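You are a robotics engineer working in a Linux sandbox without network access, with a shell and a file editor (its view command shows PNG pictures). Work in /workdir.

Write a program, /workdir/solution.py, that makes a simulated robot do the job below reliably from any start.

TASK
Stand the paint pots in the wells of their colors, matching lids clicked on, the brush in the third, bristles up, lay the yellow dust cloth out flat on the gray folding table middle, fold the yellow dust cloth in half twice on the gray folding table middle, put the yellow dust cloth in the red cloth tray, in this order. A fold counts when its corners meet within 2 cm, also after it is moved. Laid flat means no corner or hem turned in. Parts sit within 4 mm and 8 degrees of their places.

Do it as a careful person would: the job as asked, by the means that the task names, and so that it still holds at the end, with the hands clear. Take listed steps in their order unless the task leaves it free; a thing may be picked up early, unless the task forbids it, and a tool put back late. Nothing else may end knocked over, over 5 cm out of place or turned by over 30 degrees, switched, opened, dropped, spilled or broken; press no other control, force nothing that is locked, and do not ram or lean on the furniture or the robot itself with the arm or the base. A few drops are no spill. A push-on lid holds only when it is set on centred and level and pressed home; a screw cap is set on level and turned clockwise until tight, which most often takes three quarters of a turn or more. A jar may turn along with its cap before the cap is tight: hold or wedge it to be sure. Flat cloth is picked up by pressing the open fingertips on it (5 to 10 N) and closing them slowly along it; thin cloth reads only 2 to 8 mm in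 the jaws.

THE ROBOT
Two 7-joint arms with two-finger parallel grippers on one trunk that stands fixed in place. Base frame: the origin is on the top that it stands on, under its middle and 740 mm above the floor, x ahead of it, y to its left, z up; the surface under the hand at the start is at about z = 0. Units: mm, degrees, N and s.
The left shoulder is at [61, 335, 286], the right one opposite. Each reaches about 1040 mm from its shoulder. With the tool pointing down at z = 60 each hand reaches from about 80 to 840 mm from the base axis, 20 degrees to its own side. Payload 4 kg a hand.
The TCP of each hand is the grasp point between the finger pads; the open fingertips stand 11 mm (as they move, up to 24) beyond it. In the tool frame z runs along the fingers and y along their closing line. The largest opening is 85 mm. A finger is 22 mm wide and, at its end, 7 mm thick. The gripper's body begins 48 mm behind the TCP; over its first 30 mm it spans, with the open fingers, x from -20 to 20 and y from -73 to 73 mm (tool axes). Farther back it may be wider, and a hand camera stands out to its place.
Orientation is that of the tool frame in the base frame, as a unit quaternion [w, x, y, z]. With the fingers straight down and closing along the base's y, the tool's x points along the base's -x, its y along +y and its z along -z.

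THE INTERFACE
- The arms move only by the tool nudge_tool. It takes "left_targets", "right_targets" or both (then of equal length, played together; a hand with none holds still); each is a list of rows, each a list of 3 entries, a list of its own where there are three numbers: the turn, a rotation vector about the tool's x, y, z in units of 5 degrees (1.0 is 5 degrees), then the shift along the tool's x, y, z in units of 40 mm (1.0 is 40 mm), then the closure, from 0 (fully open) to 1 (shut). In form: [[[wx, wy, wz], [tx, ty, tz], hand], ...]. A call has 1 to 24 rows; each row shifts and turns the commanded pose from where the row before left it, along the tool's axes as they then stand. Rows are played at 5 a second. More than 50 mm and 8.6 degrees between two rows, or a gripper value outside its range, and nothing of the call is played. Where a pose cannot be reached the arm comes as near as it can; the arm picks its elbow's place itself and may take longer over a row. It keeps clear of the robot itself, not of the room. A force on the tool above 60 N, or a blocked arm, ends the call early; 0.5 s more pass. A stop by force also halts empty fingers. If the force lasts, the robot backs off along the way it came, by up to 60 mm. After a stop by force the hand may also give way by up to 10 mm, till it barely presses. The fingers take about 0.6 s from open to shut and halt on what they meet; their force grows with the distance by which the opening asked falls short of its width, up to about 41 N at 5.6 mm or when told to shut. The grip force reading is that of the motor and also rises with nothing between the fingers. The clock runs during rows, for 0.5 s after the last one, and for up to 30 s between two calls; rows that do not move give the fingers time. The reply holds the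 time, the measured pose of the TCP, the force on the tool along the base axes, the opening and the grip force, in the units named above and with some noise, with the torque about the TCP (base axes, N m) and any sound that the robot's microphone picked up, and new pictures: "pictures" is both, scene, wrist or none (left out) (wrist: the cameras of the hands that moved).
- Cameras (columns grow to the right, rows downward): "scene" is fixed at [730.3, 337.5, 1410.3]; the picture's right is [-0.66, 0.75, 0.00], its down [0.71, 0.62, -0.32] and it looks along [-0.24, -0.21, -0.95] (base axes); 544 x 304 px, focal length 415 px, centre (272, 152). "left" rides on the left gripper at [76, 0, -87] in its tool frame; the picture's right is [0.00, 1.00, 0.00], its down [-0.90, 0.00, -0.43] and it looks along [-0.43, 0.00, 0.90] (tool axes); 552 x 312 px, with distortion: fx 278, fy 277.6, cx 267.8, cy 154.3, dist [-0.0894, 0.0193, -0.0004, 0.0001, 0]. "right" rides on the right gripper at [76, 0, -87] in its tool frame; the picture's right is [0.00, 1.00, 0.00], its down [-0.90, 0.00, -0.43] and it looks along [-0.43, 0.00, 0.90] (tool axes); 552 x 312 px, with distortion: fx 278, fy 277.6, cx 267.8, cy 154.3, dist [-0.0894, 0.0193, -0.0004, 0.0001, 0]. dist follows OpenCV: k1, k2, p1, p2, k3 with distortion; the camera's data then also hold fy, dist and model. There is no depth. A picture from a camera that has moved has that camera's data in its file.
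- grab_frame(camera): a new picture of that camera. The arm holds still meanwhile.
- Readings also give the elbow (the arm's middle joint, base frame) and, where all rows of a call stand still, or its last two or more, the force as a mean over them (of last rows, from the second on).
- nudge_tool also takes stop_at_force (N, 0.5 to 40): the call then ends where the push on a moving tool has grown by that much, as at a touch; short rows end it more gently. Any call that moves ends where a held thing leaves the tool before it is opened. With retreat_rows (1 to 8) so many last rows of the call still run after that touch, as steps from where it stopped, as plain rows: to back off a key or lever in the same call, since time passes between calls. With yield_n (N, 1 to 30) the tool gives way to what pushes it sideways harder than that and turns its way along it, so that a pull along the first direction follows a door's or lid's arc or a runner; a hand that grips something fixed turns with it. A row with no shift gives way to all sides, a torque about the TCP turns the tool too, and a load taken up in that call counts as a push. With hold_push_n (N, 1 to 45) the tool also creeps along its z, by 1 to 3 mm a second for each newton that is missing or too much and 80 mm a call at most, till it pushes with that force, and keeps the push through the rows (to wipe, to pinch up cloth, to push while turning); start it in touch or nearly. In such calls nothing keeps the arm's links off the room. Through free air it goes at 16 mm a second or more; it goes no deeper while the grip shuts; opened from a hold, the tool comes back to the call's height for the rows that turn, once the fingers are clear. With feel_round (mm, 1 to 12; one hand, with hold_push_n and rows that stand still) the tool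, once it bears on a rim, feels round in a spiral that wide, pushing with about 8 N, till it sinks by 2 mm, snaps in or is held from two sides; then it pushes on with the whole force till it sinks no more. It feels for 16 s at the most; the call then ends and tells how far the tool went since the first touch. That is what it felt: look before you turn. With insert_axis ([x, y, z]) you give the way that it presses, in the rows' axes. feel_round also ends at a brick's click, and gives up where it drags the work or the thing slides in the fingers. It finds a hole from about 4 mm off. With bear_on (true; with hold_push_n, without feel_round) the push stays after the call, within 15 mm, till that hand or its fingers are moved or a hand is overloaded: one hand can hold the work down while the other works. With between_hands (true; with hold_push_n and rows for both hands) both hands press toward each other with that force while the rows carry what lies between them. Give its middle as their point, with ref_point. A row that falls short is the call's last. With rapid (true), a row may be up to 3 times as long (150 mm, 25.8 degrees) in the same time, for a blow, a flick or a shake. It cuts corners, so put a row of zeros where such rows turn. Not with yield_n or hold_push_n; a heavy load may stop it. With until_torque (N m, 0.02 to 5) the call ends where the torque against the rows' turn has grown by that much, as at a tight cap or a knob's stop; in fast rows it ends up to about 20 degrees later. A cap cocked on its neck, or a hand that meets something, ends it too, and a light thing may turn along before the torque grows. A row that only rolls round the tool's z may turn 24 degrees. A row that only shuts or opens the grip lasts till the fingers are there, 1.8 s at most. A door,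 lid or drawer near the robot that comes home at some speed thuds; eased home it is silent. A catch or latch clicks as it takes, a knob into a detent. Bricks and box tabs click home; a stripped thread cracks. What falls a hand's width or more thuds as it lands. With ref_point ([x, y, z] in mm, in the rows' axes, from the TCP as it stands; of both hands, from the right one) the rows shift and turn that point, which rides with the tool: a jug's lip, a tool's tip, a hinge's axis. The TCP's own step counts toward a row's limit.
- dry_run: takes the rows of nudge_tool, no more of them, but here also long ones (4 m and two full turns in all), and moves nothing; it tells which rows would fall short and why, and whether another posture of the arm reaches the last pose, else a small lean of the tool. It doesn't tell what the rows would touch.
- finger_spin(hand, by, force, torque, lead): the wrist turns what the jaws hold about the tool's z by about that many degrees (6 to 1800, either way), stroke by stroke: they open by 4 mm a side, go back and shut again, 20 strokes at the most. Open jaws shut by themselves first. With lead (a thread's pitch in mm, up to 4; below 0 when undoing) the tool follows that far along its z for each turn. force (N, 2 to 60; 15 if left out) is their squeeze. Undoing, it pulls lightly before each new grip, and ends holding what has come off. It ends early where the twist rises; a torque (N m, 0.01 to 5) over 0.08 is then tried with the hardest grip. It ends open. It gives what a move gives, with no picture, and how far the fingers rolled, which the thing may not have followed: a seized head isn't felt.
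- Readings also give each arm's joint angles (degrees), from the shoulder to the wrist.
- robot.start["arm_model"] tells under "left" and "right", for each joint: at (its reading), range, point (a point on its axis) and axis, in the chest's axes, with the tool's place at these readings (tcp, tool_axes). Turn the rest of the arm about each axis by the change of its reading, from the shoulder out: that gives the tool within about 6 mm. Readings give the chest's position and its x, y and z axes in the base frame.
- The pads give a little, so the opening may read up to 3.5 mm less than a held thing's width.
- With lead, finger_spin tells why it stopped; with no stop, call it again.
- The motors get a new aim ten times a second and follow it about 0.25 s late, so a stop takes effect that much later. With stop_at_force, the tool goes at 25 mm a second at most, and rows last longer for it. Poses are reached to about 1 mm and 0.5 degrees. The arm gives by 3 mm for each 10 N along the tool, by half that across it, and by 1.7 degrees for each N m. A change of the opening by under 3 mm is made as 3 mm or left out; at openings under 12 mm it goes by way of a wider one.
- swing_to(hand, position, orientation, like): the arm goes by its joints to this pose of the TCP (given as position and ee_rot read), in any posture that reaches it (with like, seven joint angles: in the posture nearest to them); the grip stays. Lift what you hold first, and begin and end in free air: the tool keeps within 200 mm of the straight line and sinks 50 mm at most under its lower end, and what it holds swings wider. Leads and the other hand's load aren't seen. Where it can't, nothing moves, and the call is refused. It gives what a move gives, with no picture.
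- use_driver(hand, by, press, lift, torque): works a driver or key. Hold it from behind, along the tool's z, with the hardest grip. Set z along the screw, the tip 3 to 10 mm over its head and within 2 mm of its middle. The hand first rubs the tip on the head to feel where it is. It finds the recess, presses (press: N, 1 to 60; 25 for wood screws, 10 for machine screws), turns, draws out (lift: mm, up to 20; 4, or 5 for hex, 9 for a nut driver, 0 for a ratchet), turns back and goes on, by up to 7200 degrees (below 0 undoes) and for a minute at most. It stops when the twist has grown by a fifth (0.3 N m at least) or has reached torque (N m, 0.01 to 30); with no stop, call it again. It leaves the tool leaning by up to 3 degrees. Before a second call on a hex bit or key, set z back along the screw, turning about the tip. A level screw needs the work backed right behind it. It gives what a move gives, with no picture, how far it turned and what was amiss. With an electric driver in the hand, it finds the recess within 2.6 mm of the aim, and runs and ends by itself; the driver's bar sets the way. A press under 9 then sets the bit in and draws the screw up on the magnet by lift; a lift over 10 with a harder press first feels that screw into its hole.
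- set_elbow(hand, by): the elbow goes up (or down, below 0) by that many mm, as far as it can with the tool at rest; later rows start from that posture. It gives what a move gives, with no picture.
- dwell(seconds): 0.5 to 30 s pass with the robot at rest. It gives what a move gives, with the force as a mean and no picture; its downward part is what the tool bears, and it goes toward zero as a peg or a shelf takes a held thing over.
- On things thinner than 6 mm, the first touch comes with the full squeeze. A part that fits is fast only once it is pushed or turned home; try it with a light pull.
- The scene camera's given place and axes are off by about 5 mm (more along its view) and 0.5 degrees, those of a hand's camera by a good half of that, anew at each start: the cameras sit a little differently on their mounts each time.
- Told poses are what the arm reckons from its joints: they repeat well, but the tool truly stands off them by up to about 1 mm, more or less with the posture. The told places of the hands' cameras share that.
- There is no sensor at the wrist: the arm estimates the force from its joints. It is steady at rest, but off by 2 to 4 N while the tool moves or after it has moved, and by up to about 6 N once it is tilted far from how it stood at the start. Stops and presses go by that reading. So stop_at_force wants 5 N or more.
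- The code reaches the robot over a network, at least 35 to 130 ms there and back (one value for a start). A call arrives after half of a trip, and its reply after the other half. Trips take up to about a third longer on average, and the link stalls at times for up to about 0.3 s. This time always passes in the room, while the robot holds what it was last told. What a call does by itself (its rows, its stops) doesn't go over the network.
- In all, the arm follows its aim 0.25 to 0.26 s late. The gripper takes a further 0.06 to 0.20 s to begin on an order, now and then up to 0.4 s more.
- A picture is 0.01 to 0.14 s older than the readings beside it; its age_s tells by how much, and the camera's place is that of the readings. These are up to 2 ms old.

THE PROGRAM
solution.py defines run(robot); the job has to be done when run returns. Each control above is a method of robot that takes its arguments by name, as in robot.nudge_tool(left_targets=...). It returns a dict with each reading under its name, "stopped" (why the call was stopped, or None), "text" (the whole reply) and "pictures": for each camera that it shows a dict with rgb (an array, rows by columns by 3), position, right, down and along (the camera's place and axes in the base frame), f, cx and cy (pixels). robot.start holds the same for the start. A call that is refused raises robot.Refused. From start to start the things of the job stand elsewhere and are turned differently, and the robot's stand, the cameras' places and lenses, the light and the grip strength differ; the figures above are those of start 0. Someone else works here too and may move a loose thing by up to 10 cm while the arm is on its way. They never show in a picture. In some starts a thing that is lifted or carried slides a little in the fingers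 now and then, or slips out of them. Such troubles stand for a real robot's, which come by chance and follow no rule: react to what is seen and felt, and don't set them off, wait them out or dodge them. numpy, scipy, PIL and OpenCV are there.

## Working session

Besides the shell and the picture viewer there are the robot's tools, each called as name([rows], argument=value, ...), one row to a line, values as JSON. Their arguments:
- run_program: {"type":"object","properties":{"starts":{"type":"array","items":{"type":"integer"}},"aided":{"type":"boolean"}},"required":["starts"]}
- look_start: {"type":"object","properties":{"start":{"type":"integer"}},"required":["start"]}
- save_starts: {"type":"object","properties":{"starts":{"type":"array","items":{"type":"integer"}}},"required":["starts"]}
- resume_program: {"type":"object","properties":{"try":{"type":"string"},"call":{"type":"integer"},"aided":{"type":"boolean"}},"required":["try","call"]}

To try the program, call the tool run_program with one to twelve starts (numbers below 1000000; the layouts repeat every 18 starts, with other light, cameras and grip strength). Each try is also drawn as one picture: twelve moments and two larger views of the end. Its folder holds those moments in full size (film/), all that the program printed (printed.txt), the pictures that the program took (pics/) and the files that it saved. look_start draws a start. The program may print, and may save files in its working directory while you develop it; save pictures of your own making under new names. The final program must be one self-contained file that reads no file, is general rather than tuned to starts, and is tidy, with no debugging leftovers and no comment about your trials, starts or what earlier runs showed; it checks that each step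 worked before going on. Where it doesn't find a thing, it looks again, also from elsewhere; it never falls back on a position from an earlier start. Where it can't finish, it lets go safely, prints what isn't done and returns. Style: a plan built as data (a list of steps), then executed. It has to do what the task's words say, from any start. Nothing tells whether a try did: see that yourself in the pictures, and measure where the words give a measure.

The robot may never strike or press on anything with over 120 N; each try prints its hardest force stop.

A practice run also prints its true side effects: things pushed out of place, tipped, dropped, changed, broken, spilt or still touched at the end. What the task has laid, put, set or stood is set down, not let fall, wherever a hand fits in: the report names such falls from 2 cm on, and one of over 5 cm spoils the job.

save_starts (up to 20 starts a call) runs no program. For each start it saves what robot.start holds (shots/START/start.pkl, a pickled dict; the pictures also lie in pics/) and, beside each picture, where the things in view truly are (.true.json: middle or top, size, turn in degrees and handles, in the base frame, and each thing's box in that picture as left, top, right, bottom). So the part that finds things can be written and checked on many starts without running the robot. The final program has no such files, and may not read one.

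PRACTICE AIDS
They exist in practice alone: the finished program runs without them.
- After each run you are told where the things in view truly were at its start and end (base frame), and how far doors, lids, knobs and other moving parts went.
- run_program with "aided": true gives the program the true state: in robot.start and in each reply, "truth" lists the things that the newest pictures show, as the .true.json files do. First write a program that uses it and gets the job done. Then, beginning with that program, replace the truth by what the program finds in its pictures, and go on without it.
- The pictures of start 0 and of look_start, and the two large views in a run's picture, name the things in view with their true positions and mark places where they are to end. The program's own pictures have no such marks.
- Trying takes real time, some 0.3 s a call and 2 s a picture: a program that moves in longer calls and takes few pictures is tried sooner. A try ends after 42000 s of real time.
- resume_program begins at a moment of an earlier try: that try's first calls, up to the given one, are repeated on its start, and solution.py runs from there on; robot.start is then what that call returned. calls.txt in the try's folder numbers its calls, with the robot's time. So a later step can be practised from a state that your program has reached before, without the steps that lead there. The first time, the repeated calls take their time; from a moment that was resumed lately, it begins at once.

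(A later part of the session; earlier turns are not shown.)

```bash
cd /workdir && cat src/f_sheet.py src/i_main.py
```

```text
# ---------------------------------------------------------------- seeing the cloth

CLOTH = np.array([333.0, 272.0])


def fit_line(points):
    """A point on the line through these points, its direction, and how far they stray from it."""
    dx, dy, x, y = cv2.fitLine(np.float32(points), cv2.DIST_HUBER, 0.7, 0.01, 0.01)[:, 0].astype(float)
    along = np.array([dx, dy]) * np.sign(np.array([dx, dy]) @ (points[-1] - points[0]))
    return np.array([x, y]), along, float(np.std((points - (x, y)) @ across(along)))


def crossing(first, second):
    normal = across(second[1])
    return first[0] + first[1] * ((second[0] - first[0]) @ normal) / (first[1] @ normal + 1e-9)


def side_lengths(corners):
    return np.linalg.norm(np.roll(corners, -1, 0) - corners, axis=1)


def is_yellow(colours):
    red, blue = colours[..., 1], colours[..., 2]
    return (blue < -0.52) & (red < 0.6) & (red < -0.45 * blue)


def wings(view, hand, line):
    """How far a cloth that is pinched across its middle reaches along a line and against it: mostly, and at the most."""
    tip, out, aside, reaches = tip_of(hand.pose)[:2], np.arange(40.0, 190), np.arange(-44.0, 45, 2), []
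    for way in (line, -line):
        places = tip + out[:, None] * way + aside[:, None, None] * across(line)
        colours, seen = view.at(np.dstack([places, np.full(places.shape[:2], 3.0)]))
        cloth = opened(is_yellow(colours) & seen, 1)
        ends = [out[row].max() for row in cloth if row.sum() > 50]
        reaches.append(np.percentile(ends, (50, 92)) if len(ends) > 4 else (math.nan, math.nan))
    return np.array(reaches)


@dataclasses.dataclass(eq=False)
class Corner:
    """A point of the outline that may be one of the cloth's corners."""
    xy: np.ndarray
    sides: tuple                # the headings in which the outline leaves it, anticlockwise and clockwise
    index: int = 0
    trust: float = 1.0


class Sheet:
    """The cloth as one picture shows it from above: its outline runs anticlockwise, a point to each mm."""

    def __init__(self, view, near, reach=330, z=2.0):
        self.grid, colours, seen = view.plan(z, near, reach, 1.0)
        self.shade = colours[..., 0]
        red, blue = colours[..., 1], colours[..., 2]
        yellow = is_yellow(colours) & seen
        sheen = (blue < -0.27) & (red < -0.5 * blue) & (red > 0) & (self.shade > 0) & seen
        sheen &= closed(yellow, 12) | closed(yellow | opened(sheen & ~yellow, 4), 5)
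        found = blobs(opened(closed(yellow | sheen, 2), 2), 2500)
        if not found:
            raise Trouble("the cloth is not in sight")
        self.mask = ndimage.binary_fill_holes(found[0])
        border = max(cv2.findContours(self.mask.astype(np.uint8), cv2.RETR_EXTERNAL, cv2.CHAIN_APPROX_NONE)[0], key=len)[:, 0]
        self.whole = ndimage.minimum_filter(seen, 9, mode="constant")[border[:, 1], border[:, 0]].mean() > 0.985
        points = ndimage.gaussian_filter1d(self.grid[border[:, 1], border[:, 0]], 1.5, axis=0, mode="wrap")
        points = points[::int(np.sign(cv2.contourArea(np.float32(points), True)))]
        run = np.r_[0, np.cumsum(np.linalg.norm(np.diff(points, axis=0), axis=1))]
        self.outline = np.array([np.interp(np.arange(run[-1]), run, column) for column in points.T]).T
        self.area, self.centre = float(self.mask.sum()), self.grid[self.mask].mean(0)

    def stretch(self, first, last):
        return self.outline.take(np.arange(first, last), 0, mode="wrap")

    def quad(self):
        """The four-sided figure that fits the outline; its first side is a long one."""
        box = rectangle(*box_round(self.outline))[::-1]
        box = np.roll(box, int(apart(box[0], box[1]) < apart(box[1], box[2])), 0)
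        lines = []
        for a, b in zip(box, np.roll(box, -1, 0)):
            along, depth = ((self.outline - a) @ np.c_[unit(b - a), across(unit(b - a))]).T
            mine = (depth < 45) & (along > 14) & (along < apart(a, b) - 14)
            lines.append(fit_line(self.outline[mine][np.argsort(along[mine])]) if mine.sum() > 20 else (a, unit(b - a)))
        return np.array([crossing(lines[i - 1], lines[i]) for i in range(4)])

    def strays(self):
        """How far the outline strays from its four-sided figure, in mm: along the sides, and at each corner."""
        quad = self.quad()
        sides = np.array([block(a, b, 0, 0) for a, b in zip(quad, np.roll(quad, 1, 0))])
        reach, off = np.linalg.norm(self.outline[:, None] - quad, axis=2), plan_gap(self.outline, sides).min(1)
        near = reach <= np.clip(1.7 * reach.min(0), 30, 60)
        return off[~near.any(1)].max(initial=0), np.maximum(reach.min(0) - 2, (off[:, None] * near).max(0))

    def tips(self):
        """For each corner of its four-sided figure: its place, the way outward from it, and how much of it is missing."""
        quad = self.quad()
        return [(xy, unit(unit(xy - a) + unit(xy - b)), flaw)
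                for xy, a, b, flaw in zip(quad, np.roll(quad, 1, 0), np.roll(quad, -1, 0), self.strays()[1])]

    def slack(self):
        """A spot just inside each corner; and for the long sides, the short ones and the diagonals, how much each pair lacks."""
        places, quad = self.grid[self.inside(13)], self.quad()
        spots = np.array([places[np.argmax(places @ outward)] for _, outward, _ in self.tips()])
        groups = (((0, 1), (2, 3)), (1, 0)), (((1, 2), (3, 0)), (0, 1)), (((0, 2), (1, 3)), (1, 1))
        return spots, [{(i, j): max(np.linalg.norm(CLOTH * sides) - apart(quad[i], quad[j]),
                                    np.linalg.norm((CLOTH - 31) * sides) - apart(spots[i], spots[j])) for i, j in pairs}
                       for pairs, sides in groups]

    def flaws(self, size):
        """How far the outline is from a rectangle of this size, in mm: in length, in width, along its sides, at its corners."""
        along, corners = self.strays()
        return np.r_[abs(side_lengths(self.quad()).reshape(2, 2) - size).max(0), along, corners.max()]

    def fits(self, size, *limits):
        return bool(np.all(self.flaws(size) < limits))

    @property
    def folded(self):
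        """Whether it is small and square like a cloth that is folded."""
        return self.area < 0.6 * np.prod(CLOTH) and self.area > 0.88 * np.prod(box_round(self.outline)[2:])

    def roughness(self, region):
        """The steepest changes of shade within a region, in per cent for each mm."""
        slopes = np.hypot(*np.gradient(cv2.GaussianBlur(self.shade, (0, 0), 1.8)))
        return 100 * float(np.percentile(slopes[region], 97)) if region.any() else math.inf

    def inside(self, margin):
        return cv2.distanceTransform(self.mask.astype(np.uint8), cv2.DIST_L2, 3) > margin

    def corners(self):
        """The outline's points that look most like a corner lying flat: sharp, square, straight-sided and smooth."""
        before, after = (np.roll(self.outline, step, 0) - self.outline for step in (14, -14))
        angles = np.degrees(np.arctan2(after[:, 0] * before[:, 1] - after[:, 1] * before[:, 0], (after * before).sum(1))) % 360
        inside, corners = self.inside(4), []
        for i in np.flatnonzero((angles == ndimage.minimum_filter1d(angles, 41, mode="wrap")) & (angles < 135)):
            first, second = fit_line(self.stretch(i - 30, i - 4)), fit_line(self.stretch(i + 5, i + 31))
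            angle = 180 - wrap(bearing(second[1]) - bearing(first[1]))
            blunt = min(apart(crossing(first, second), self.outline[i]), 8.0)
            inward = bearing(second[1] - first[1])
            rough = self.roughness(inside & (np.linalg.norm(self.grid - self.outline[i], axis=2) < 42))
            doubt = ((angle - 90) / 22) ** 2 + (max(0.0, blunt - 2) / 2.5) ** 2 + ((first[2] + second[2]) / 1.2) ** 2 \
                + min(3.0, (rough / 2.5) ** 2)
            corners.append(Corner(self.outline[i] - heading(inward) * min(blunt, 2.5),
                                  (bearing(second[1]), bearing(-first[1])), i, math.exp(-doubt / 2)))
        return sorted(corners, key=lambda corner: -corner.trust)

    def hem_end(self, index, last):
        """A plain point of the outline, to stand in for the first or the last corner of a hem."""
        along = bearing(fit_line(self.stretch(index - 15, index + 16))[1]) + 90 * last
        return Corner(self.outline[index % len(self.outline)], (along, along + 90), index, 0.04)

    def hems(self):
        """Stretches of the outline that may each be one hem: how likely that is, its two ends, and its true length."""
        corners, round_it, hems = self.corners()[:6], len(self.outline), []
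        pairs = list(itertools.permutations(corners, 2))
        for corner in corners[:3]:
            pairs += [(corner, self.hem_end(corner.index + 220, True)), (self.hem_end(corner.index - 220, False), corner)]
        sides = (self.quad() - np.roll(self.quad(), 1, 0)) * (self.area > 0.65 * np.prod(CLOTH))
        before, after = (np.roll(self.outline, step, 0) for step in (40, -40))
        chords = (after - before) / np.linalg.norm(after - before, axis=1, keepdims=True)
        dents = ((self.outline - before) * chords[:, ::-1] * [-1, 1]).sum(1)
        for a, b in pairs:
            gap, length = apart(a.xy, b.xy), (b.index - a.index) % round_it
            if gap < 110 or length > 420:
                continue
            side = CLOTH[int(length < 305 and abs(sides @ unit(b.xy - a.xy)).max() < 292)]
            dent = max(0.0, dents.take(np.arange(a.index + 25, a.index + length - 25), mode="wrap").max() - 3)
            between = max([0.0] + [corner.trust for corner in corners if 20 < (corner.index - a.index) % round_it < length - 20])
            worth = math.sqrt(max(a.trust, 0.005) * max(b.trust, 0.005)) * min(1.0, length / 200) ** 2 \
                + 0.3 * math.exp(-((gap - side) / 16) ** 2) * (length < gap * 1.04 and a in corners and b in corners)
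            worth *= (1.0 if side == CLOTH[1] else 0.6 * math.exp(-(max(0, length - 345) / 30) ** 2)) \
                / (1 + (dent / 9) ** 2) / (1 + (between / 0.25) ** 2)
            hems.append((worth, a, b, side if min(a.trust, b.trust) > 0.1 and length > 160 else min(side, length)))
        return [hem for hem in hems if hem[3] > 210]


# ---------------------------------------------------------------- the job

PATIENCE = 3300.0               # s after which a step that has failed is not tried again


@dataclasses.dataclass
class Step:
    """A step of the job. Where it fails, the job goes back to the step that is named; with none, it ends there."""
    words: str
    action: object
    back_to: str = None


def make_plan(scene):
    parts, cloth = PartHandler(scene), ClothWork(scene)
    flat = "lay the cloth out flat"
    return [Step("find the things", scene.survey, "find the things"),
            *[Step(words, functools.partial(parts.fit_in, name)) for words, name in (
                ("stand the cream pot in its well", "cream pot"), ("stand the green pot in its well", "green pot"),
                ("click the cream lid on", "cream lid"), ("click the green lid on", "green lid"),
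                ("stand the brush in the third well", "brush"))],
            Step(flat, cloth.lay_flat, flat),
            Step("fold the cloth in half", cloth.fold_once, flat),
            Step("press the crease", cloth.press_crease, flat),
            Step("fold the cloth in half again", cloth.fold_again, flat),
            Step("put the cloth in the tray", cloth.stow, flat)]


def clear_away(body):
    """Lowers whatever the hands still hold, lets go and takes them up out of the way."""
    holding = [hand for hand in body.hands if hand.aim[6] < 5 and hand.opening > 0.8]
    with contextlib.suppress(Trouble, body.robot.Refused):
        if holding:
            height = min(tip_of(hand.aim)[2] for hand in holding)
            body.play(Path(*holding).up(min(-1, 20 - height), speed=25), stop_at_force=8)
    for hand in body.hands:
        with contextlib.suppress(Trouble, body.robot.Refused):
            if hand.aim[6] < 40 or tip_of(hand.aim)[2] < SAFE_HEIGHT:
                body.play(Path(hand).grip(max(44, hand.aim[6]), 3).up(max(1, SAFE_HEIGHT - tip_of(hand.aim)[2])))


def execute(plan, body, repeats=40):
    """Goes through the plan; gives the steps that are not done."""
    index = 0
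    while index < len(plan):
        step = plan[index]
        try:
            step.action()
            index += 1
        except (Trouble, body.robot.Refused) as trouble:
            print(f"{step.words}: {trouble}")
            clear_away(body)
            if not step.back_to or not repeats or body.reply["clock"] > PATIENCE:
                break
            index, repeats = [other.words for other in plan].index(step.back_to), repeats - 1
    return plan[index:]


def run(robot):
    body = Body(robot)
    undone = execute(make_plan(Scene(body)), body)
    clear_away(body)
    print("not done: " + "; ".join(step.words for step in undone) if undone else "all done")
```

```bash
cd /workdir && sed -n 165,336p old/src_031/h_work.py; cat old/src_031/dev2.py; cat src/dev.py src/x13.py
```

```text
        for attempt in range(14):
            sheet = self.see(480, shape, 2 + self.floor)
            limits = np.add((18, 12, 8, 6) if self.creased else (7.5, 10, 7.5, 5.8), np.clip(attempt - 5, 0, 3) * 0.7)
            placed = self.handler.outside(sheet.quad()) < 0.3
            if placed and sheet.fits(CLOTH, *limits[:3] + 1.5, 33) and self.smooth_corners(sheet, limits[3]):
                sheet = self.see(480, sheet.quad())
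            if placed and sheet.fits(CLOTH, *limits):
                self.first_fold = self.handler.plan(self.first_hold(sheet.quad(), self.laid))
                if self.first_fold and self.first_fold.cost < FORBIDDEN / 2:
                    return
                self.awkward.append(sheet.quad())
            if self.folds and sheet.folded and attempt < 4:
                shape = self.unfold(sheet, attempt)
            else:
                shape = self.spread(sheet, 1.0 if attempt < 2 else 0.4)
        raise Trouble("the cloth does not come to lie flat")

    # ------------------------------------------------------------ folding

    @staticmethod
    def middle_hold(a, b, length, insets, opening, **how):
        """The hold by the two ends of a line across the middle of a cloth of this length."""
        line = unit(b - a)
        grips = [Grip(xy, bearing(line) + 90, opening, upright=7) for xy in (a + line * insets[0], b - line * insets[1])]
        return Hold(grips, apart(a, b) - sum(insets) - 2, (length - opening) / 2, opening / 2 - 4, apart(a, b), **how)

    def first_hold(self, corners, laid):
        """The hold by the middles of the long sides. The hem that the cloth was laid out by had better come underneath."""
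        def second_holds(flight):
            half = flight.shape[[3, 0, 1, 2]]
            return [self.second_hold(spun(half - half.mean(0), turn) + half.mean(0) - (abs(turn) * 1.5, 0)) for turn in (0, -5, 5)]

        corners = np.roll(corners, -int(apart(corners[1], corners[2]) > apart(corners[0], corners[1])), 0)
        inset = (14, 17, 12)[self.misses % 3]
        return self.middle_hold(corners[:2].mean(0), corners[2:].mean(0), CLOTH[0], (inset, inset), 46.0, lean=(-15, -34, -38),
                                bias=1.0, clockwise=0.12, rear=-5 * heading(laid.course) if laid else np.zeros(2), then=second_holds)

    def second_hold(self, half):
        """The hold by the middles of the open side and of the crease.

        The half that leads comes underneath and falls a little short. The bias makes up for that, and so does the way
        in which a top layer comes to lie: slightly to the left of the lower one."""
        def turn_to_edge(flight):
            corners = self.landed_quarter(flight)
            return (wrap(120 - bearing(corners[3] - corners[1])) / 110) ** 2

        a, b = half[[0, 3]].mean(0), half[1:3].mean(0)
        return self.middle_hold(a, b, CLOTH[1], self.SECOND_INSETS[self.rounds % 3], FULL_OPEN, lean=self.SECOND_LEAN,
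                                bias=self.SECOND_BIAS, rear=-5 * across(unit(b - a)), after=turn_to_edge)

    @staticmethod
    def landed_quarter(flight):
        open_end = flight.part(-1)[0][0]
        first = apart(open_end, flight.shape[0]) < apart(open_end, flight.shape[1])
        return flight.shape[[0, 1, 2, 3] if first else [1, 0, 3, 2]]

    def wings(self, flight):
        """What each hand's camera sees of the pinched cloth: for the leading and the trailing side, how far it reaches."""
        return np.array([wings(self.scene.shoot(hand), hand, flight.ahead) for hand in flight.keys])

    def fold_once(self):
        flight = self.first_fold
        held, reaches = self.handler.pinch(flight, 9), self.wings(flight)[:, :, 1]
        if held.min() < 1.9 or np.any(abs(reaches[:, 0] - reaches[:, 1]) > 16):
            self.misses += 1
            self.handler.put_back(flight, 80)
            raise Trouble("the middles of the cloth's sides could not be taken")
        self.handler.glide(flight)
        self.handler.let_go(flight)
        self.check_half(flight.shape[[3, 0, 1, 2]], 4.0)

    def check_half(self, corners, slack=0.0):
        """Looks at the cloth that is folded once: a layer that stands out makes it too long, or spoils its outline."""
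        sheet = self.see(360, corners)
        self.folds, self.corners = 1, ordered(sheet.quad(), corners)
        first, _, second, open_side = side_lengths(self.corners)
        slack += 4 * (self.leeway - 1)
        if abs(open_side - HALF[0]) > 4.3 + slack or abs(first - second) > 4.5 + slack \
                or not sheet.fits(HALF, 12, 12, 3.4 + slack / 2, 6 + slack):
            raise Trouble("the first fold is not true")

    def press_crease(self):
        a, b = self.corners[1:3]
        line, outward = unit(b - a), unit(a + b - self.corners[0] - self.corners[3])
        self.handler.pat(np.linspace(a + line * 13, b - line * 13, round(apart(a, b) / 28)) - outward * 7, outward)
        self.creased = True
        self.check_half(self.corners)

    def fold_again(self):
        """Both layers are held if the pinch at the open side is thick and neither layer stays behind on the table."""
        flight = self.handler.plan(self.second_hold(self.corners))
        if not flight:
            raise Trouble("no way to fold the cloth again")
        held, reaches = self.handler.pinch(flight, self.SECOND_FORCE), self.wings(flight)
        mostly, most = reaches[:, :, 0], reaches[:, :, 1]
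        uneven = np.any(abs(np.diff(mostly) + 1) > 13) or np.any(most - mostly > 11)
        if uneven or np.any(held < (3.7, 2.6)) or held.max() > 9.5:
            self.handler.put_back(flight, FULL_OPEN)
            raise Trouble("both layers of the cloth could not be taken")
        self.handler.glide(flight)
        self.handler.let_go(flight)
        if not self.lies_folded(self.landed_quarter(flight), 10, 8, 6, 9.5):
            raise Trouble("the second fold is not true")

    def lies_folded(self, corners, *limits):
        """Looks at the cloth that is folded twice."""
        sheet = self.see(260, corners, 3 + self.floor)
        self.folds, self.corners = 2, ordered(sheet.quad(), corners)
        return sheet.fits(QUARTER, *np.multiply(limits, self.leeway))

    # ------------------------------------------------------------ into the tray

    def slide_to_edge(self):
        """Slides the folded cloth till the corners that meet stand out over the table's left edge."""
        edge, shape = self.scene.middle[1] + HALF_TABLE[1], self.corners - self.corners[3]
        shape = spun(shape, 120 - bearing(-shape[1]))
        for short in (14, 0, 0, 0):
            goal = shape + (400, edge + self.OVERHANG - short)
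            self.handler.drag(self.corners, goal)
            quad = ordered(self.see(260, goal, 3).quad(), goal)
            self.corners = spun(shape - shape[1], bearing(quad[0] - quad[1] + quad[3] - quad[2])
                                - bearing(shape[0] - shape[1] + shape[3] - shape[2])) + quad[1]
            if abs(self.corners[3, 1] - edge - self.OVERHANG) < 4:
                return
        raise Trouble("the cloth did not come to the table's edge")

    def tray_flight(self):
        """The hand's keys from the grip on the corners that meet, over the table and down into the tray."""
        tray, corners, hand = self.scene.tray, self.corners, self.body.left
        outward = unit(corners[3] - corners[1])
        facing, edge = bearing(outward), self.scene.middle[1] + HALF_TABLE[1]
        grip = corners[3] - outward * (corners[3, 1] - edge - 11 * abs(outward[0]) - 4) / outward[1]
        drop, slant = apart(grip, corners[1]), wrap(facing - bearing(corners[3] - corners[2]))
        ways, costs = [], []
        for turn, side, hanging, landing in itertools.product(range(4), (-90, 90), (20, 32, 44), (self.TRAY_LEAN, 16)):
            yaw = tray.yaw + 90 * turn
            course = facing + wrap(yaw + slant - facing)
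            ahead, slack = heading(course), (np.roll(tray.INSIDE, turn) - QUARTER) / 2
            end = tray.xy + ahead * (drop - math.hypot(*QUARTER) / 2) \
                - spun((slack - np.minimum(20, slack)) * np.sign(heading(slant)), yaw)
            rise = ((0, 4, self.FACE_LEAN), (5, 50, self.FACE_LEAN - 15), (50, 160, 40), (110, drop + 125, 20))
            glide = ((drop + 26, drop + 125, hanging), (drop + 26, drop + 50, hanging), (drop - 6, drop + 2, hanging),
                     (drop / 2 - 16, drop / 2 + 4, (hanging + landing) / 2), (18, 38, landing), (0, 12, landing))
            ways.append([tip_pose(grip - outward * back, z, facing + side, -outward * lean) for back, z, lean in rise]
                        + [tip_pose(end - ahead * back, z, course + side, -ahead * lean) for back, z, lean in glide])
            costs.append(abs(hanging - 30) / 20 + (self.TRAY_LEAN - landing) / 2 + turn % 2)
        costs = self.body.rate({hand: np.array(ways)}) + costs
        if costs.min() >= FORBIDDEN:
            raise Trouble("no way into the tray")
        return np.array(ways[np.argmin(costs)]), outward

    def stow(self):
        body, hand, tray = self.body, self.body.left, self.scene.tray
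        tray.find(self.scene.look(tray.xy, 400, -20, ahead=60))
        self.slide_to_edge()
        keys, outward = self.tray_flight()
        beside = moved(keys[0], outward * 55, opening=70)
        body.travel({hand: moved(beside, dz=135)})
        body.play_out(Path(hand).to(beside).to(moved(keys[0], opening=70), speed=70).wait(1))
        body.play_out(Path(hand).grip(14, 4).grip(0).wait(2))
        if hand.opening < 3.3:
            body.play_out(Path(hand).grip(70, 3).to(beside, speed=70).up(135))
            raise Trouble("the fingers did not take all four layers")
        body.play_out(Path(hand).through([keys[1:3]], 110).through([keys[3:5]], 190).through([keys[5:6]], 120).wait(5))
        body.play_out(Path(hand).through([keys[6:8]], 130).through([keys[8:]], 80).wait(1))
        axes, loose = axes_of(hand.aim), moved(hand.aim, opening=32)
        loose[:3] += axes[:, 1] * np.sign(axes[2, 1]) * 14
        body.play_out(Path(hand).to(loose, rows=3).wait(2))
        body.play_out(Path(hand).to(loose - np.r_[axes[:, 2] * 45, np.zeros(4)], speed=70).up(90))
        self.floor, turn = tray.FLOOR, bearing(tip_of(keys[-1])[:2] - tip_of(keys[5])[:2]) - bearing(outward)
        if not self.lies_folded(spun(self.corners - self.corners.mean(0), turn) + tray.xy, 12, 12, 8, 16):
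            raise Trouble("the cloth does not lie folded in the tray")
class Cap(BaseException): pass
_run, _take = run, Body.take
def _capped(self, reply):
    r = _take(self, reply)
    if reply['clock'] > CAP: raise Cap()
    return r
Body.take = _capped
LAY = {}
def cloth_line(tag):
    c = SHOTS[-1]['truth'].get('yellow dust cloth')
    if not c: return f'{tag} no truth'
    C = np.array(c['own_corners']); d = lambda i, j: int(round(np.linalg.norm(C[i] - C[j])))
    D = {f'{i}{j}': d(i, j) for i, j in ((0, 3), (1, 2), (0, 1), (2, 3), (0, 2), (1, 3))}
    if max(D.values()) < 90:
        ds = f'SPREAD {max(D.values())}'
        if len(LAY.get('order', ())) == 4:
            R = C[LAY['order']]; C = R; ds += f" T{LAY['top']}"
            if 'frame' in LAY: X = ((R[:, :2] - R[1, :2]) @ LAY['frame']).round().astype(int); ds += f' OB,IT,OT-IB {X[[0, 2, 3]].tolist()}'.replace(', ', ',')
    else: ds = ' '.join(f'{k}:{v}' for k, v in D.items() if (v < 70 or min(D.values()) >= 70) and (c['lies_open'] < .8 or k not in ('02', '13')))
    return f"{tag} n{len(SHOTS) - 1} open {c['lies_open']} top {c['top_z']:.0f} z {str(C[:, 2].astype(int).tolist()).replace(' ', '')} {ds}"
def watch(cls, name, shoot=None, show=None, before=None):
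    f = getattr(cls, name)
    def g(self, *a, **k):
        if before: before(self, *a)
        r = f(self, *a, **k)
        cams = shoot(self, *a) if shoot else ()
        for cam in cams:
            self.body.robot.tag = name; self.body.robot.grab_frame(camera=cam)
        log('EV', round(self.body.reply['clock']), name, show(self, r, *a) if show else '', cloth_line('|') if cams or name == 'see' else '')
        return r
    setattr(cls, name, g)
def _sheet(self, s, *a):
    size = CLOTH if s.area > 60000 or a[0] > 400 else HALF if s.area > 34000 else QUARTER; l = s.flaws(size).round().astype(int); q = s.quad(); L = side_lengths(q).round().astype(int).tolist()
    return f"{'' if s.whole else 'PART '}{L} w{s.flaws(size)[2]:.1f} c{s.flaws(size)[3]:.1f}".replace(', ', ',')
def _at(grips):
    c = last('yellow dust cloth'); C = np.array(c['own_corners'])[:, :2] if c else np.zeros((4, 2))
    return ' '.join(f'{np.argmin(d)}@{d.min():.0f}' for g in grips for d in [np.linalg.norm(C - g.xy, axis=1)])
def _before(self, fl, force, *more):
    h = fl.hold; c = last('yellow dust cloth'); LAY['at'] = _at(h.grips) if isinstance(h, Lay) else ''
    if not isinstance(h, Lay) and c:
        C = np.array(c['own_corners'])[:, :2]; k = fl.part(0)[0]; u = heading(fl.course - (k[6, 3] - k[0, 3])); back = [i for i in range(4) if (C[i] - C.mean(0)) @ u < 0]
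        if force < 12: LAY['top'] = back
        else:
            top = LAY['top']; LAY['order'] = [i for t, b in ((1, 0), (0, 0), (0, 1), (1, 1)) for i in range(4) if (i in top) == t and (i in back) == b]
            u = heading(fl.course); toward = unit(tip_of(fl.part(0)[1][-1])[:2] - tip_of(k[-1])[:2]); LAY['frame'] = np.c_[u, toward]
_both = lambda s, fl, *a: [h.side for h in fl.keys]
_open = lambda s, r, fl, *a: str([h.opening for h in fl.keys])
watch(ClothWork, 'see', show=_sheet)
watch(ClothHandler, 'pinch', lambda s, fl, f: _both(s, fl) if isinstance(fl.hold, Lay) else (), before=_before, show=lambda s, r, fl, f: f'{"" if isinstance(fl.hold, Lay) else "F1 " if f < 12 else "F2 "}{r} {"".join(h.side[0] for h in fl.keys)} o{fl.hold.grips[0].opening:.0f} {LAY["at"]} span {fl.hold.span:.0f} cost {fl.cost:.0f} at {fl.shape.mean(0).round().astype(int)} c{fl.course:.0f}')
watch(ClothWork, 'wings', show=lambda s, r, fl: str(r.round().tolist()).replace('.0', '').replace(' ', '') + cloth_line(' |'))
watch(ClothHandler, 'glide', lambda s, fl: _both(s, fl)[:1], show=_open)
watch(ClothHandler, 'put_back')
watch(ClothHandler, 'change_span', show=lambda s, r, fl, g: f'taut {fl.hold.span + g:.0f} gain {g:.0f}')
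watch(ClothWork, 'smooth_corners')
watch(ClothHandler, 'drag', before=lambda *a: LAY.pop('frame', 0))
_out = Body.play_out
def _outed(self, path):
    r = _out(self, path); who = _who(2)
    if who.startswith('stow') and tip_of(path.ends()[0])[2] < 60:
        for h in path.hands: self.robot.tag = 'in ' + who.split('<')[0]; self.robot.grab_frame(camera=h.side)
        log('EV', who.split('<')[0], [h.opening for h in path.hands], 'LEFT' if r else '', cloth_line('|'))
    elif r: log('EV left the tool', who)
    return r
Body.play_out = _outed
_execute = execute
def execute(plan, body):
    undone = _execute(plan, body)
    while not undone:
        log('EV', round(body.reply['clock']), 'ALL DONE', cloth_line('|')); _print('ALL DONE at', body.reply['clock'])
        if body.reply['clock'] > CAP - 200: break
        undone = _execute(plan[6:], body)
    return undone
def run(robot):
    vary(LIST.index(START) if START in LIST else 0)
    try: _run(spied(robot))
    except Cap: log('EV CAP'); _print('CAP')
    except Exception: log('CRASH', traceback.format_exc()); _print('CRASH')

# ---------------------------------------------------------------- DEV
import pickle, time, os, sys, traceback
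np.set_printoptions(precision=1, suppress=True, linewidth=200)
_play, _swing = Body.play, Body.swing
START = int(os.getcwd().split('start')[-1].split('_')[0]) if 'start' in os.getcwd().split('/')[-1] else -1
def log(*a):
    with open('log.txt', 'a') as f: _print(*a, file=f)
_print = print
def print(*a):
    log('PRINT', *a); _print(*a)
def _state(self, h, want):
    log('    ', h.side[0], ' '.join(f'{v:.1f}' for v in h.pose), '| err', ' '.join(f'{v:.1f}' for v in (h.pose - want)[:4]), '| F', ' '.join(f'{v:.1f}' for v in h.force), '| T', ' '.join(f'{v:.2f}' for v in np.array(self.reply[h.side + '_ft_torque']) @ axes_of(h.pose)), '| q', *np.degrees(h.joints).round().astype(int))
def _text(self):
    extra = [l for l in self.reply['text'].split('\n') if not l.startswith(('left', 'right', 'chest', 'clock', 'stopped', 'stops so'))]
    if extra: log('     TEXT', extra)
def _who(n=2):
    f, names = sys._getframe(n), []
    while f and len(names) < 3: names.append(f.f_code.co_name); f = f.f_back
    return '<'.join(names)
def _logged(self, path, **o):
    t = time.time(); want = dict(zip(path.hands, path.ends()))
    r = _play(self, path, **o)
    log(f"[{self.reply['clock']:.1f}] {_who()} rows {len(path.rows[path.hands[0]])-1} real {time.time()-t:.0f} {o or ''} {(r or '')[:110]}")
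    for h in path.hands: _state(self, h, want[h])
    _text(self)
    return r
def _swung(self, hand, goal):
    t = time.time(); r = _swing(self, hand, goal)
    log(f"[{self.reply['clock']:.1f}] SWING real {time.time()-t:.0f} {r or ''}"); _state(self, hand, goal); _text(self)
    return r
_arrived = Body.arrived
def _elbowed(self, goals):
    q = {h: h.joints.copy() for h in goals}; t = self.reply['clock']; r = _arrived(self, goals)
    if t != self.reply['clock'] or not r: log(f"[{self.reply['clock']:.1f}] ELBOW", '' if r else 'ASTRAY', *[f'{h.side} {np.degrees(q[h]).round()} -> {np.degrees(h.joints).round()}' for h in goals])
    return r
Body.play, Body.swing, Body.arrived = _logged, _swung, _elbowed
SHOTS = []
class Spy:
    """keeps every picture with the truth beside it"""
    def __init__(self, robot): self.r = robot; self.scene = None; self.tag = ''
    def __getattr__(self, n): return getattr(self.r, n)
    def grab_frame(self, camera):
        r = self.r.grab_frame(camera=camera); T = {t['name']: t for t in r.get('truth', [])}; sc = self.scene
        sh = dict(n=len(SHOTS), tag=self.tag or _who(3), camera=camera, pic=r['pictures'][camera], truth=T, opening={h.side: h.opening for h in sc.body.hands}, poses={h.side: h.pose.copy() for h in sc.body.hands},
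                  mount=sc.mount.copy(), gray=sc.gray, pose=sc.hand.pose.copy(), clock=sc.body.reply['clock'])
        SHOTS.append(dict(truth=T, tag=sh['tag'])); self.tag = ''
        with open('shots.pk', 'ab') as f: pickle.dump(sh, f)
        c = T.get('yellow dust cloth')
        log('SHOT', sh['n'], sh['tag'], *(('CLOTH', np.array(c['own_corners']).astype(int).tolist(), 'open', c['lies_open'], 'top', c['top_z']) if c else ()))
        return r
def spied(robot):
    spy = Spy(robot); init = Scene.__init__
    def __init__(self, body): init(self, body); spy.scene = self
    Scene.__init__ = __init__
    return spy
def last(name):
    return next((s['truth'][name] for s in SHOTS[::-1] if name in s['truth']), None)
LIST = []
CAP = 1200
def vary(V):
    pass
```

```bash
cd /workdir && cat t_slip.py && python3 t_slip.py 2>&1 | cut -c1-220 | head -80
```

```text
import re,glob,ast,numpy as np
np.set_printoptions(precision=0,suppress=True,linewidth=220)
rows=[]
for run in ('026','027','028','030','031'):
  for d in sorted(glob.glob(f'runs/{run}_start*')):
    try: L=open(d+'/log.txt').read().split('\n')
    except: continue
    for i,l in enumerate(L):
        if l.startswith('EV') and 'pinch F2' in l and 'o85' in l:
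            def hands(tag):
                j=max(k for k in range(i) if tag in L[k] and L[k].startswith('['))
                out=[]
                for k in (j+1,j+2):
                    f=L[k].split('|'); p=np.array(f[0].split()[1:],float); out.append((L[k].split()[0],p,np.array(f[2].split()[1:],float),np.array(f[3].split()[1:],float)))
                return j,out
            try: j,H=hands('bear_down'); j2,H2=hands('slide_jaws')
            except Exception as e: continue
            def C(l): return np.array(ast.literal_eval(l.split('CLOTH ')[1].split(' open')[0]),float)
            prev=[k for k in range(j) if L[k].startswith('SHOT') and 'CLOTH' in L[k]][-1]
            retry='wings' in L[prev]
            nxt=[k for k in range(j2,min(len(L),i+6)) if L[k].startswith('SHOT') and 'CLOTH' in L[k]]
            if not nxt or retry: continue
            A,B=C(L[prev]),C(L[nxt[0]])
            top=[0,1] if A[[0,1],2].sum()>A[[2,3],2].sum() else [3,2]
            bot=[3,2] if top==[0,1] else [0,1]
            u=A[top[1],:2]-A[top[0],:2]; u/=np.linalg.norm(u)
            name,p,F,T=H[0]; p2=H2[0][1]; n=np.array([-u[1],u[0]]); n*=np.sign((H[1][1][:2]-p[:2])@n)
            tip=p[:2]+np.radians(p[4:6])*11; tip2=p2[:2]+np.radians(p2[4:6])*24
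            off=[(tip-A[k,:2].mean(0))@u for k in (top,bot)]; ins=[(tip-A[k,:2].mean(0))@n for k in (top,bot)]
            lens=[np.linalg.norm(A[k[0],:2]-A[k[1],:2]) for k in (top,bot)]
            mv=lambda k:[(B[k[0],:2]-A[k[0],:2])@u,-(B[k[1],:2]-A[k[1],:2])@u]
            mt,mb=np.array(mv(top)),np.array(mv(bot))
            ang=np.degrees(np.arcsin(np.array([np.cos(np.radians(p[3])),np.sin(np.radians(p[3]))])@u))
            res=''
            for k in range(i,min(len(L),i+120)):
                if 'put_back' in L[k] and L[k].startswith('EV'): res='REJ'; break
                m=re.search(r'see .*SPREAD (\d+)',L[k])
                if m: res=m.group(1); break
            rows.append((max(mt-mb),f"{run}/{d.split('start')[1]:4s}{name} off {off[0]:4.0f}{off[1]:4.0f} ins {ins[0]:3.0f}{ins[1]:3.0f} len {lens[0]:.0f} {lens[1]:.0f} tilt {p[4:6]@u:4.1f} {p[4:6]@n:5.1f} ang {ang:4.1f} drift {(tip2-tip)@u:4.1f} Fu {F[:2]@u:4.1f} {H2[0][2][:2]@u:4.1f} z {p[2]:.1f} {p2[2]:.1f} o {p2[6]:.1f} top {mt} slip {mt-mb} {l.split('F2 ')[1].split(']')[0]}] {res}"))
for r in sorted(rows): print(r[1])
028/100 r off    5   8 ins  37 40 len 263 265 tilt -0.1   3.8 ang -1.5 drift  1.0 Fu -0.8  1.5 z 12.6 26.5 o 12.7 top [40. 46.] slip [-1. -4.] [12.5  3.6] REJ
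031/143 l off   -1  -1 ins  26 28 len 266 276 tilt  0.1  -0.2 ang -0.1 drift  0.8 Fu  1.8  1.2 z 12.8 26.6 o 6.1 top [34. 44.] slip [-1. -1.] [5.5 6.5] 23
028/97  r off    2   4 ins  15 14 len 268 278 tilt -0.2   3.7 ang  0.5 drift -1.7 Fu  2.1 -0.7 z 13.8 27.7 o 4.7 top [49. 29.] slip [-0. -1.] [4.3 4.7] 18
030/130 r off    5   6 ins  19 17 len 272 278 tilt -0.5   3.7 ang  2.0 drift -1.0 Fu -0.8 -0.8 z 14.1 27.5 o 4.9 top [49. 28.] slip [-0. -0.] [4.9 3.6] 
028/100 r off    6   6 ins  37 37 len 272 277 tilt  0.3   3.9 ang -1.5 drift -0.2 Fu -1.3 -1.9 z 13.6 26.8 o 7.5 top [48. 28.] slip [ 0. -3.] [3.9 3.6] REJ
028/103 r off    5   2 ins  38 36 len 272 276 tilt  0.1   3.6 ang -0.2 drift -0.1 Fu -1.6 -3.0 z 13.2 26.9 o 6.4 top [50. 33.] slip [0. 0.] [4.4 3.2] 17
028/99  r off    8   4 ins  14 16 len 273 278 tilt -0.2   3.9 ang -0.2 drift  0.0 Fu -0.3 -1.9 z 13.1 27.7 o 8.4 top [50. 45.] slip [ 0. -1.] [4.9 3.4] 11
030/124 r off    4   4 ins  16 16 len 272 275 tilt -0.0   3.6 ang -0.2 drift -0.7 Fu -0.3 -1.9 z 14.0 27.4 o 6.7 top [46. 32.] slip [0. 0.] [4.1 3.5] 15
030/123 r off    1   6 ins  13 13 len 273 278 tilt -0.0  -0.2 ang  0.8 drift -0.4 Fu -1.8  1.9 z 13.2 27.3 o 4.3 top [47. 31.] slip [-3.  0.] [4.3 6.5] REJ
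030/131 r off   -6  -6 ins  14 13 len 273 278 tilt -0.1  -0.1 ang -1.3 drift -2.0 Fu  0.1 -2.3 z 13.2 26.9 o 7.0 top [49. 39.] slip [1. 1.] [6.7 3.8] 33
030/136 r off    3   2 ins  19 16 len 273 271 tilt -0.3   3.8 ang  0.6 drift -1.0 Fu -1.2 -1.1 z 13.9 27.1 o 6.8 top [48. 28.] slip [ 1. -0.] [6.4 2.8] REJ
028/107 r off    6   3 ins  35 34 len 272 275 tilt  0.2   4.0 ang -0.3 drift  0.1 Fu -1.7 -2.1 z 13.3 27.7 o 7.3 top [49. 43.] slip [ 1. -2.] [4.3 4.3] 11
030/135 r off    5   6 ins  15 15 len 274 277 tilt -0.3   4.0 ang  1.4 drift  0.4 Fu  0.1 -1.1 z 13.5 27.7 o 9.9 top [52. 43.] slip [0. 1.] [6.1 4.5] REJ
028/109 r off   -1  -3 ins  38 37 len 274 274 tilt -0.0   3.7 ang  0.1 drift -1.3 Fu  0.8  0.0 z 13.1 26.7 o 4.5 top [33. 50.] slip [-3.  1.] [4.5 3.5] 17
028/103 r off    4   4 ins  39 40 len 252 252 tilt -0.1   4.0 ang -1.2 drift -0.9 Fu -2.2 -2.2 z 13.3 26.9 o 13.6 top [52. 43.] slip [1. 1.] [8.1 3.2] 22
031/142 r off    5   5 ins  36 35 len 270 278 tilt  0.2   3.8 ang -1.6 drift  1.0 Fu -1.5 -0.1 z 13.6 27.6 o 10.0 top [52. 43.] slip [ 1. -3.] [4.4 5.2] 14
030/125 r off   -7  -2 ins  19 19 len 277 277 tilt  0.1   3.7 ang  0.3 drift  1.0 Fu  0.8  0.7 z 13.5 27.0 o 4.8 top [30. 45.] slip [-2.  1.] [4.8 3.9] REJ
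028/100 r off  -13  -3 ins  36 36 len 239 253 tilt  0.4   3.6 ang -1.7 drift  1.0 Fu  0.2  2.4 z 12.9 26.5 o 6.5 top [43. 57.] slip [ 1. -0.] [4.4 3.9] 24
028/98  r off    3   6 ins  37 35 len 273 271 tilt -0.0   4.0 ang -0.0 drift  0.0 Fu -1.6 -1.5 z 12.9 26.7 o 4.3 top [47. 30.] slip [0. 1.] [4.3 4. ] 13
028/109 r off   -3  -7 ins  37 36 len 273 274 tilt  0.0   3.9 ang  0.1 drift  1.1 Fu  1.7  3.8 z 13.2 26.8 o 5.6 top [29. 51.] slip [1. 1.] [4.8 3.5] 20
031/145 r off    5   1 ins  36 36 len 272 279 tilt  0.1   4.1 ang -0.9 drift  0.7 Fu -0.4 -0.8 z 13.6 26.7 o 6.0 top [48. 35.] slip [0. 2.] [3.2 4.4] REJ
030/137 r off    6   6 ins  18 14 len 271 277 tilt -0.3   4.0 ang  0.2 drift -2.4 Fu -0.5 -3.0 z 13.7 27.1 o 4.7 top [52. 27.] slip [ 2. -2.] [4.7 2.9] REJ
028/104 r off   -8  -3 ins  17 17 len 274 277 tilt -0.1   4.1 ang  0.9 drift  0.6 Fu  0.7  2.3 z 13.4 26.9 o 7.2 top [28. 53.] slip [1. 2.] [3.6 2.8] REJ
028/101 r off    6   2 ins  14 14 len 272 273 tilt  0.0   3.9 ang -0.6 drift -1.6 Fu -1.6 -3.8 z 13.4 26.7 o 4.8 top [46. 33.] slip [ 2. -2.] [4.8 3.7] 13
031/147 r off   13   5 ins  40 42 len 264 277 tilt  0.1   9.8 ang -0.9 drift  1.9 Fu  1.2  5.1 z 12.8 27.2 o 8.0 top [47. 39.] slip [ 3. -1.] [4.5 3.2] 15
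030/136 r off    6   7 ins  16 17 len 270 279 tilt -0.0   4.2 ang -1.9 drift -0.8 Fu  0.7  0.0 z 13.7 26.9 o 5.2 top [43. 35.] slip [1. 3.] [4.4 6. ] 31
028/103 r off    4   2 ins  37 37 len 275 277 tilt -0.2   3.6 ang -0.8 drift  0.1 Fu -2.4 -2.3 z 13.3 26.4 o 3.9 top [51. 35.] slip [ 3. -1.] [3.9 6.4] REJ
028/98  r off    3   3 ins  38 37 len 275 280 tilt -0.1   4.0 ang -0.6 drift  0.1 Fu -2.7  0.2 z 12.6 26.8 o 12.4 top [53. 32.] slip [ 3. -2.] [4.3 3.7] 16
028/97  r off    5   4 ins  20 15 len 274 273 tilt -0.2   3.7 ang -0.3 drift -0.4 Fu  0.1  0.6 z 13.9 27.6 o 6.8 top [51. 43.] slip [3. 1.] [4.7 5.3] 10
028/104 r off   -8  -3 ins  23 23 len 238 245 tilt  0.2   4.3 ang  0.7 drift  2.2 Fu  1.6  3.6 z 13.4 26.7 o 4.4 top [26. 53.] slip [ 5. -1.] [4.4 3.6] 42
028/106 r off   -9  -3 ins  15 15 len 254 268 tilt  0.0   3.8 ang  1.2 drift -0.0 Fu  0.2 -1.8 z 13.7 27.1 o 4.8 top [36. 45.] slip [5. 2.] [4.4 4. ] 50
030/137 r off    6   2 ins  18 14 len 277 270 tilt -0.1   4.0 ang -0.6 drift -0.3 Fu -0.4 -1.5 z 13.2 27.2 o 4.7 top [48. 30.] slip [ 5. -0.] [4.7 3.6] 24
028/99  r off   10   5 ins  18 15 len 267 274 tilt -0.2   4.1 ang -0.9 drift -1.1 Fu -1.2 -1.6 z 13.2 26.8 o 8.0 top [47. 41.] slip [-0.  5.] [5.7 3.4] 24
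030/139 r off    5   6 ins  14 15 len 269 277 tilt -0.0   4.2 ang -0.5 drift -0.8 Fu  1.2 -0.1 z 14.1 27.3 o 4.0 top [44. 30.] slip [ 7. -1.] [4.  3.2] 35
030/128 l off   -3  -4 ins  13 13 len 272 276 tilt -0.2   0.4 ang -1.3 drift  1.4 Fu  0.7  2.4 z 13.0 26.4 o 4.1 top [34. 43.] slip [-1.  7.] [4.1 4.3] REJ
030/125 r off   -7  -4 ins  17 17 len 274 272 tilt  0.1   3.8 ang  0.0 drift  2.3 Fu -0.1  4.2 z 13.4 26.9 o 5.9 top [40. 45.] slip [7. 1.] [5.3 3.6] REJ
028/101 r off    2   2 ins  15  8 len 274 277 tilt -0.0   3.8 ang -0.4 drift -0.8 Fu -0.6 -4.7 z 13.2 26.8 o 4.8 top [48. 40.] slip [7. 0.] [4.8 6. ] 17
028/100 r off  -10  -2 ins  36 37 len 271 276 tilt  0.4   3.9 ang -1.2 drift  1.0 Fu  2.7  1.5 z 13.2 26.8 o 8.3 top [44. 48.] slip [7. 2.] [3.9 3.9] REJ
028/106 r off   -6  -2 ins  14 14 len 274 277 tilt  0.3   3.7 ang  2.1 drift  1.6 Fu  1.1  3.2 z 14.0 27.1 o 4.4 top [31. 50.] slip [8. 4.] [4.4 4. ] REJ
031/148 r off    3   6 ins  36 34 len 273 277 tilt -0.2   3.7 ang  0.3 drift -0.9 Fu -1.4  0.4 z 13.2 26.5 o 3.2 top [51. 31.] slip [10.  1.] [3.2 3.6] REJ
031/140 r off    7   6 ins  36 36 len 271 275 tilt -0.2   3.7 ang -0.4 drift -1.5 Fu  0.8 -1.5 z 12.9 26.7 o 4.0 top [49. 48.] slip [-1. 11.] [4.  3.5] 19
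031/143 r off    1   7 ins  38 36 len 272 275 tilt -0.2   3.7 ang  0.1 drift -0.0 Fu  0.4  0.1 z 13.5 26.6 o 3.6 top [49. 31.] slip [12.  1.] [3.6 4. ] REJ
031/144 r off    4   0 ins  36 31 len 274 277 tilt -0.1   3.9 ang  0.8 drift -0.6 Fu -0.0 -0.9 z 13.1 26.7 o 6.3 top [48. 62.] slip [ 2. 12.] [4.  4.3] 23
028/109 r off    6   4 ins  35 35 len 271 278 tilt -0.1   3.8 ang -0.3 drift -1.3 Fu -1.9 -3.8 z 13.6 26.7 o 8.0 top [50. 30.] slip [-1. 13.] [3.2 3.5] REJ
028/104 r off   -6  -3 ins  17 15 len 268 276 tilt  0.1   3.6 ang  0.9 drift -0.5 Fu  1.2  2.0 z 13.2 26.9 o 5.2 top [47. 47.] slip [13. -1.] [4.8 3.6] 35
031/144 r off    3   6 ins  37 35 len 274 276 tilt  0.0   4.0 ang -0.1 drift  1.0 Fu  0.5  1.4 z 12.7 26.5 o 4.3 top [47. 33.] slip [13. -0.] [4.3 3.3] 23
031/148 r off    3   4 ins  35 37 len 272 276 tilt  0.1   3.9 ang  0.0 drift  0.4 Fu -0.2  0.5 z 12.9 26.6 o 7.1 top [48. 29.] slip [16. -1.] [3.2 3.6] REJ
028/109 r off   10   4 ins  36 37 len 248 262 tilt -0.1   4.1 ang  1.0 drift  1.0 Fu -1.5  0.7 z 12.9 26.4 o 3.5 top [62. 28.] slip [18. -0.] [3.5 3.5] REJ
028/108 l off    5   2 ins  15 10 len 273 272 tilt  0.0   0.2 ang -0.6 drift  0.4 Fu -2.2 -1.4 z 13.1 26.8 o 6.5 top [45. 61.] slip [ 3. 21.] [4.  2.9] REJ
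031/143 l off   -2  -3 ins  38 30 len 273 276 tilt -0.0   3.9 ang -0.2 drift -0.1 Fu  0.2  1.7 z 13.0 26.6 o 5.5 top [34. 69.] slip [-1. 22.] [5.1 3.6] 69
```

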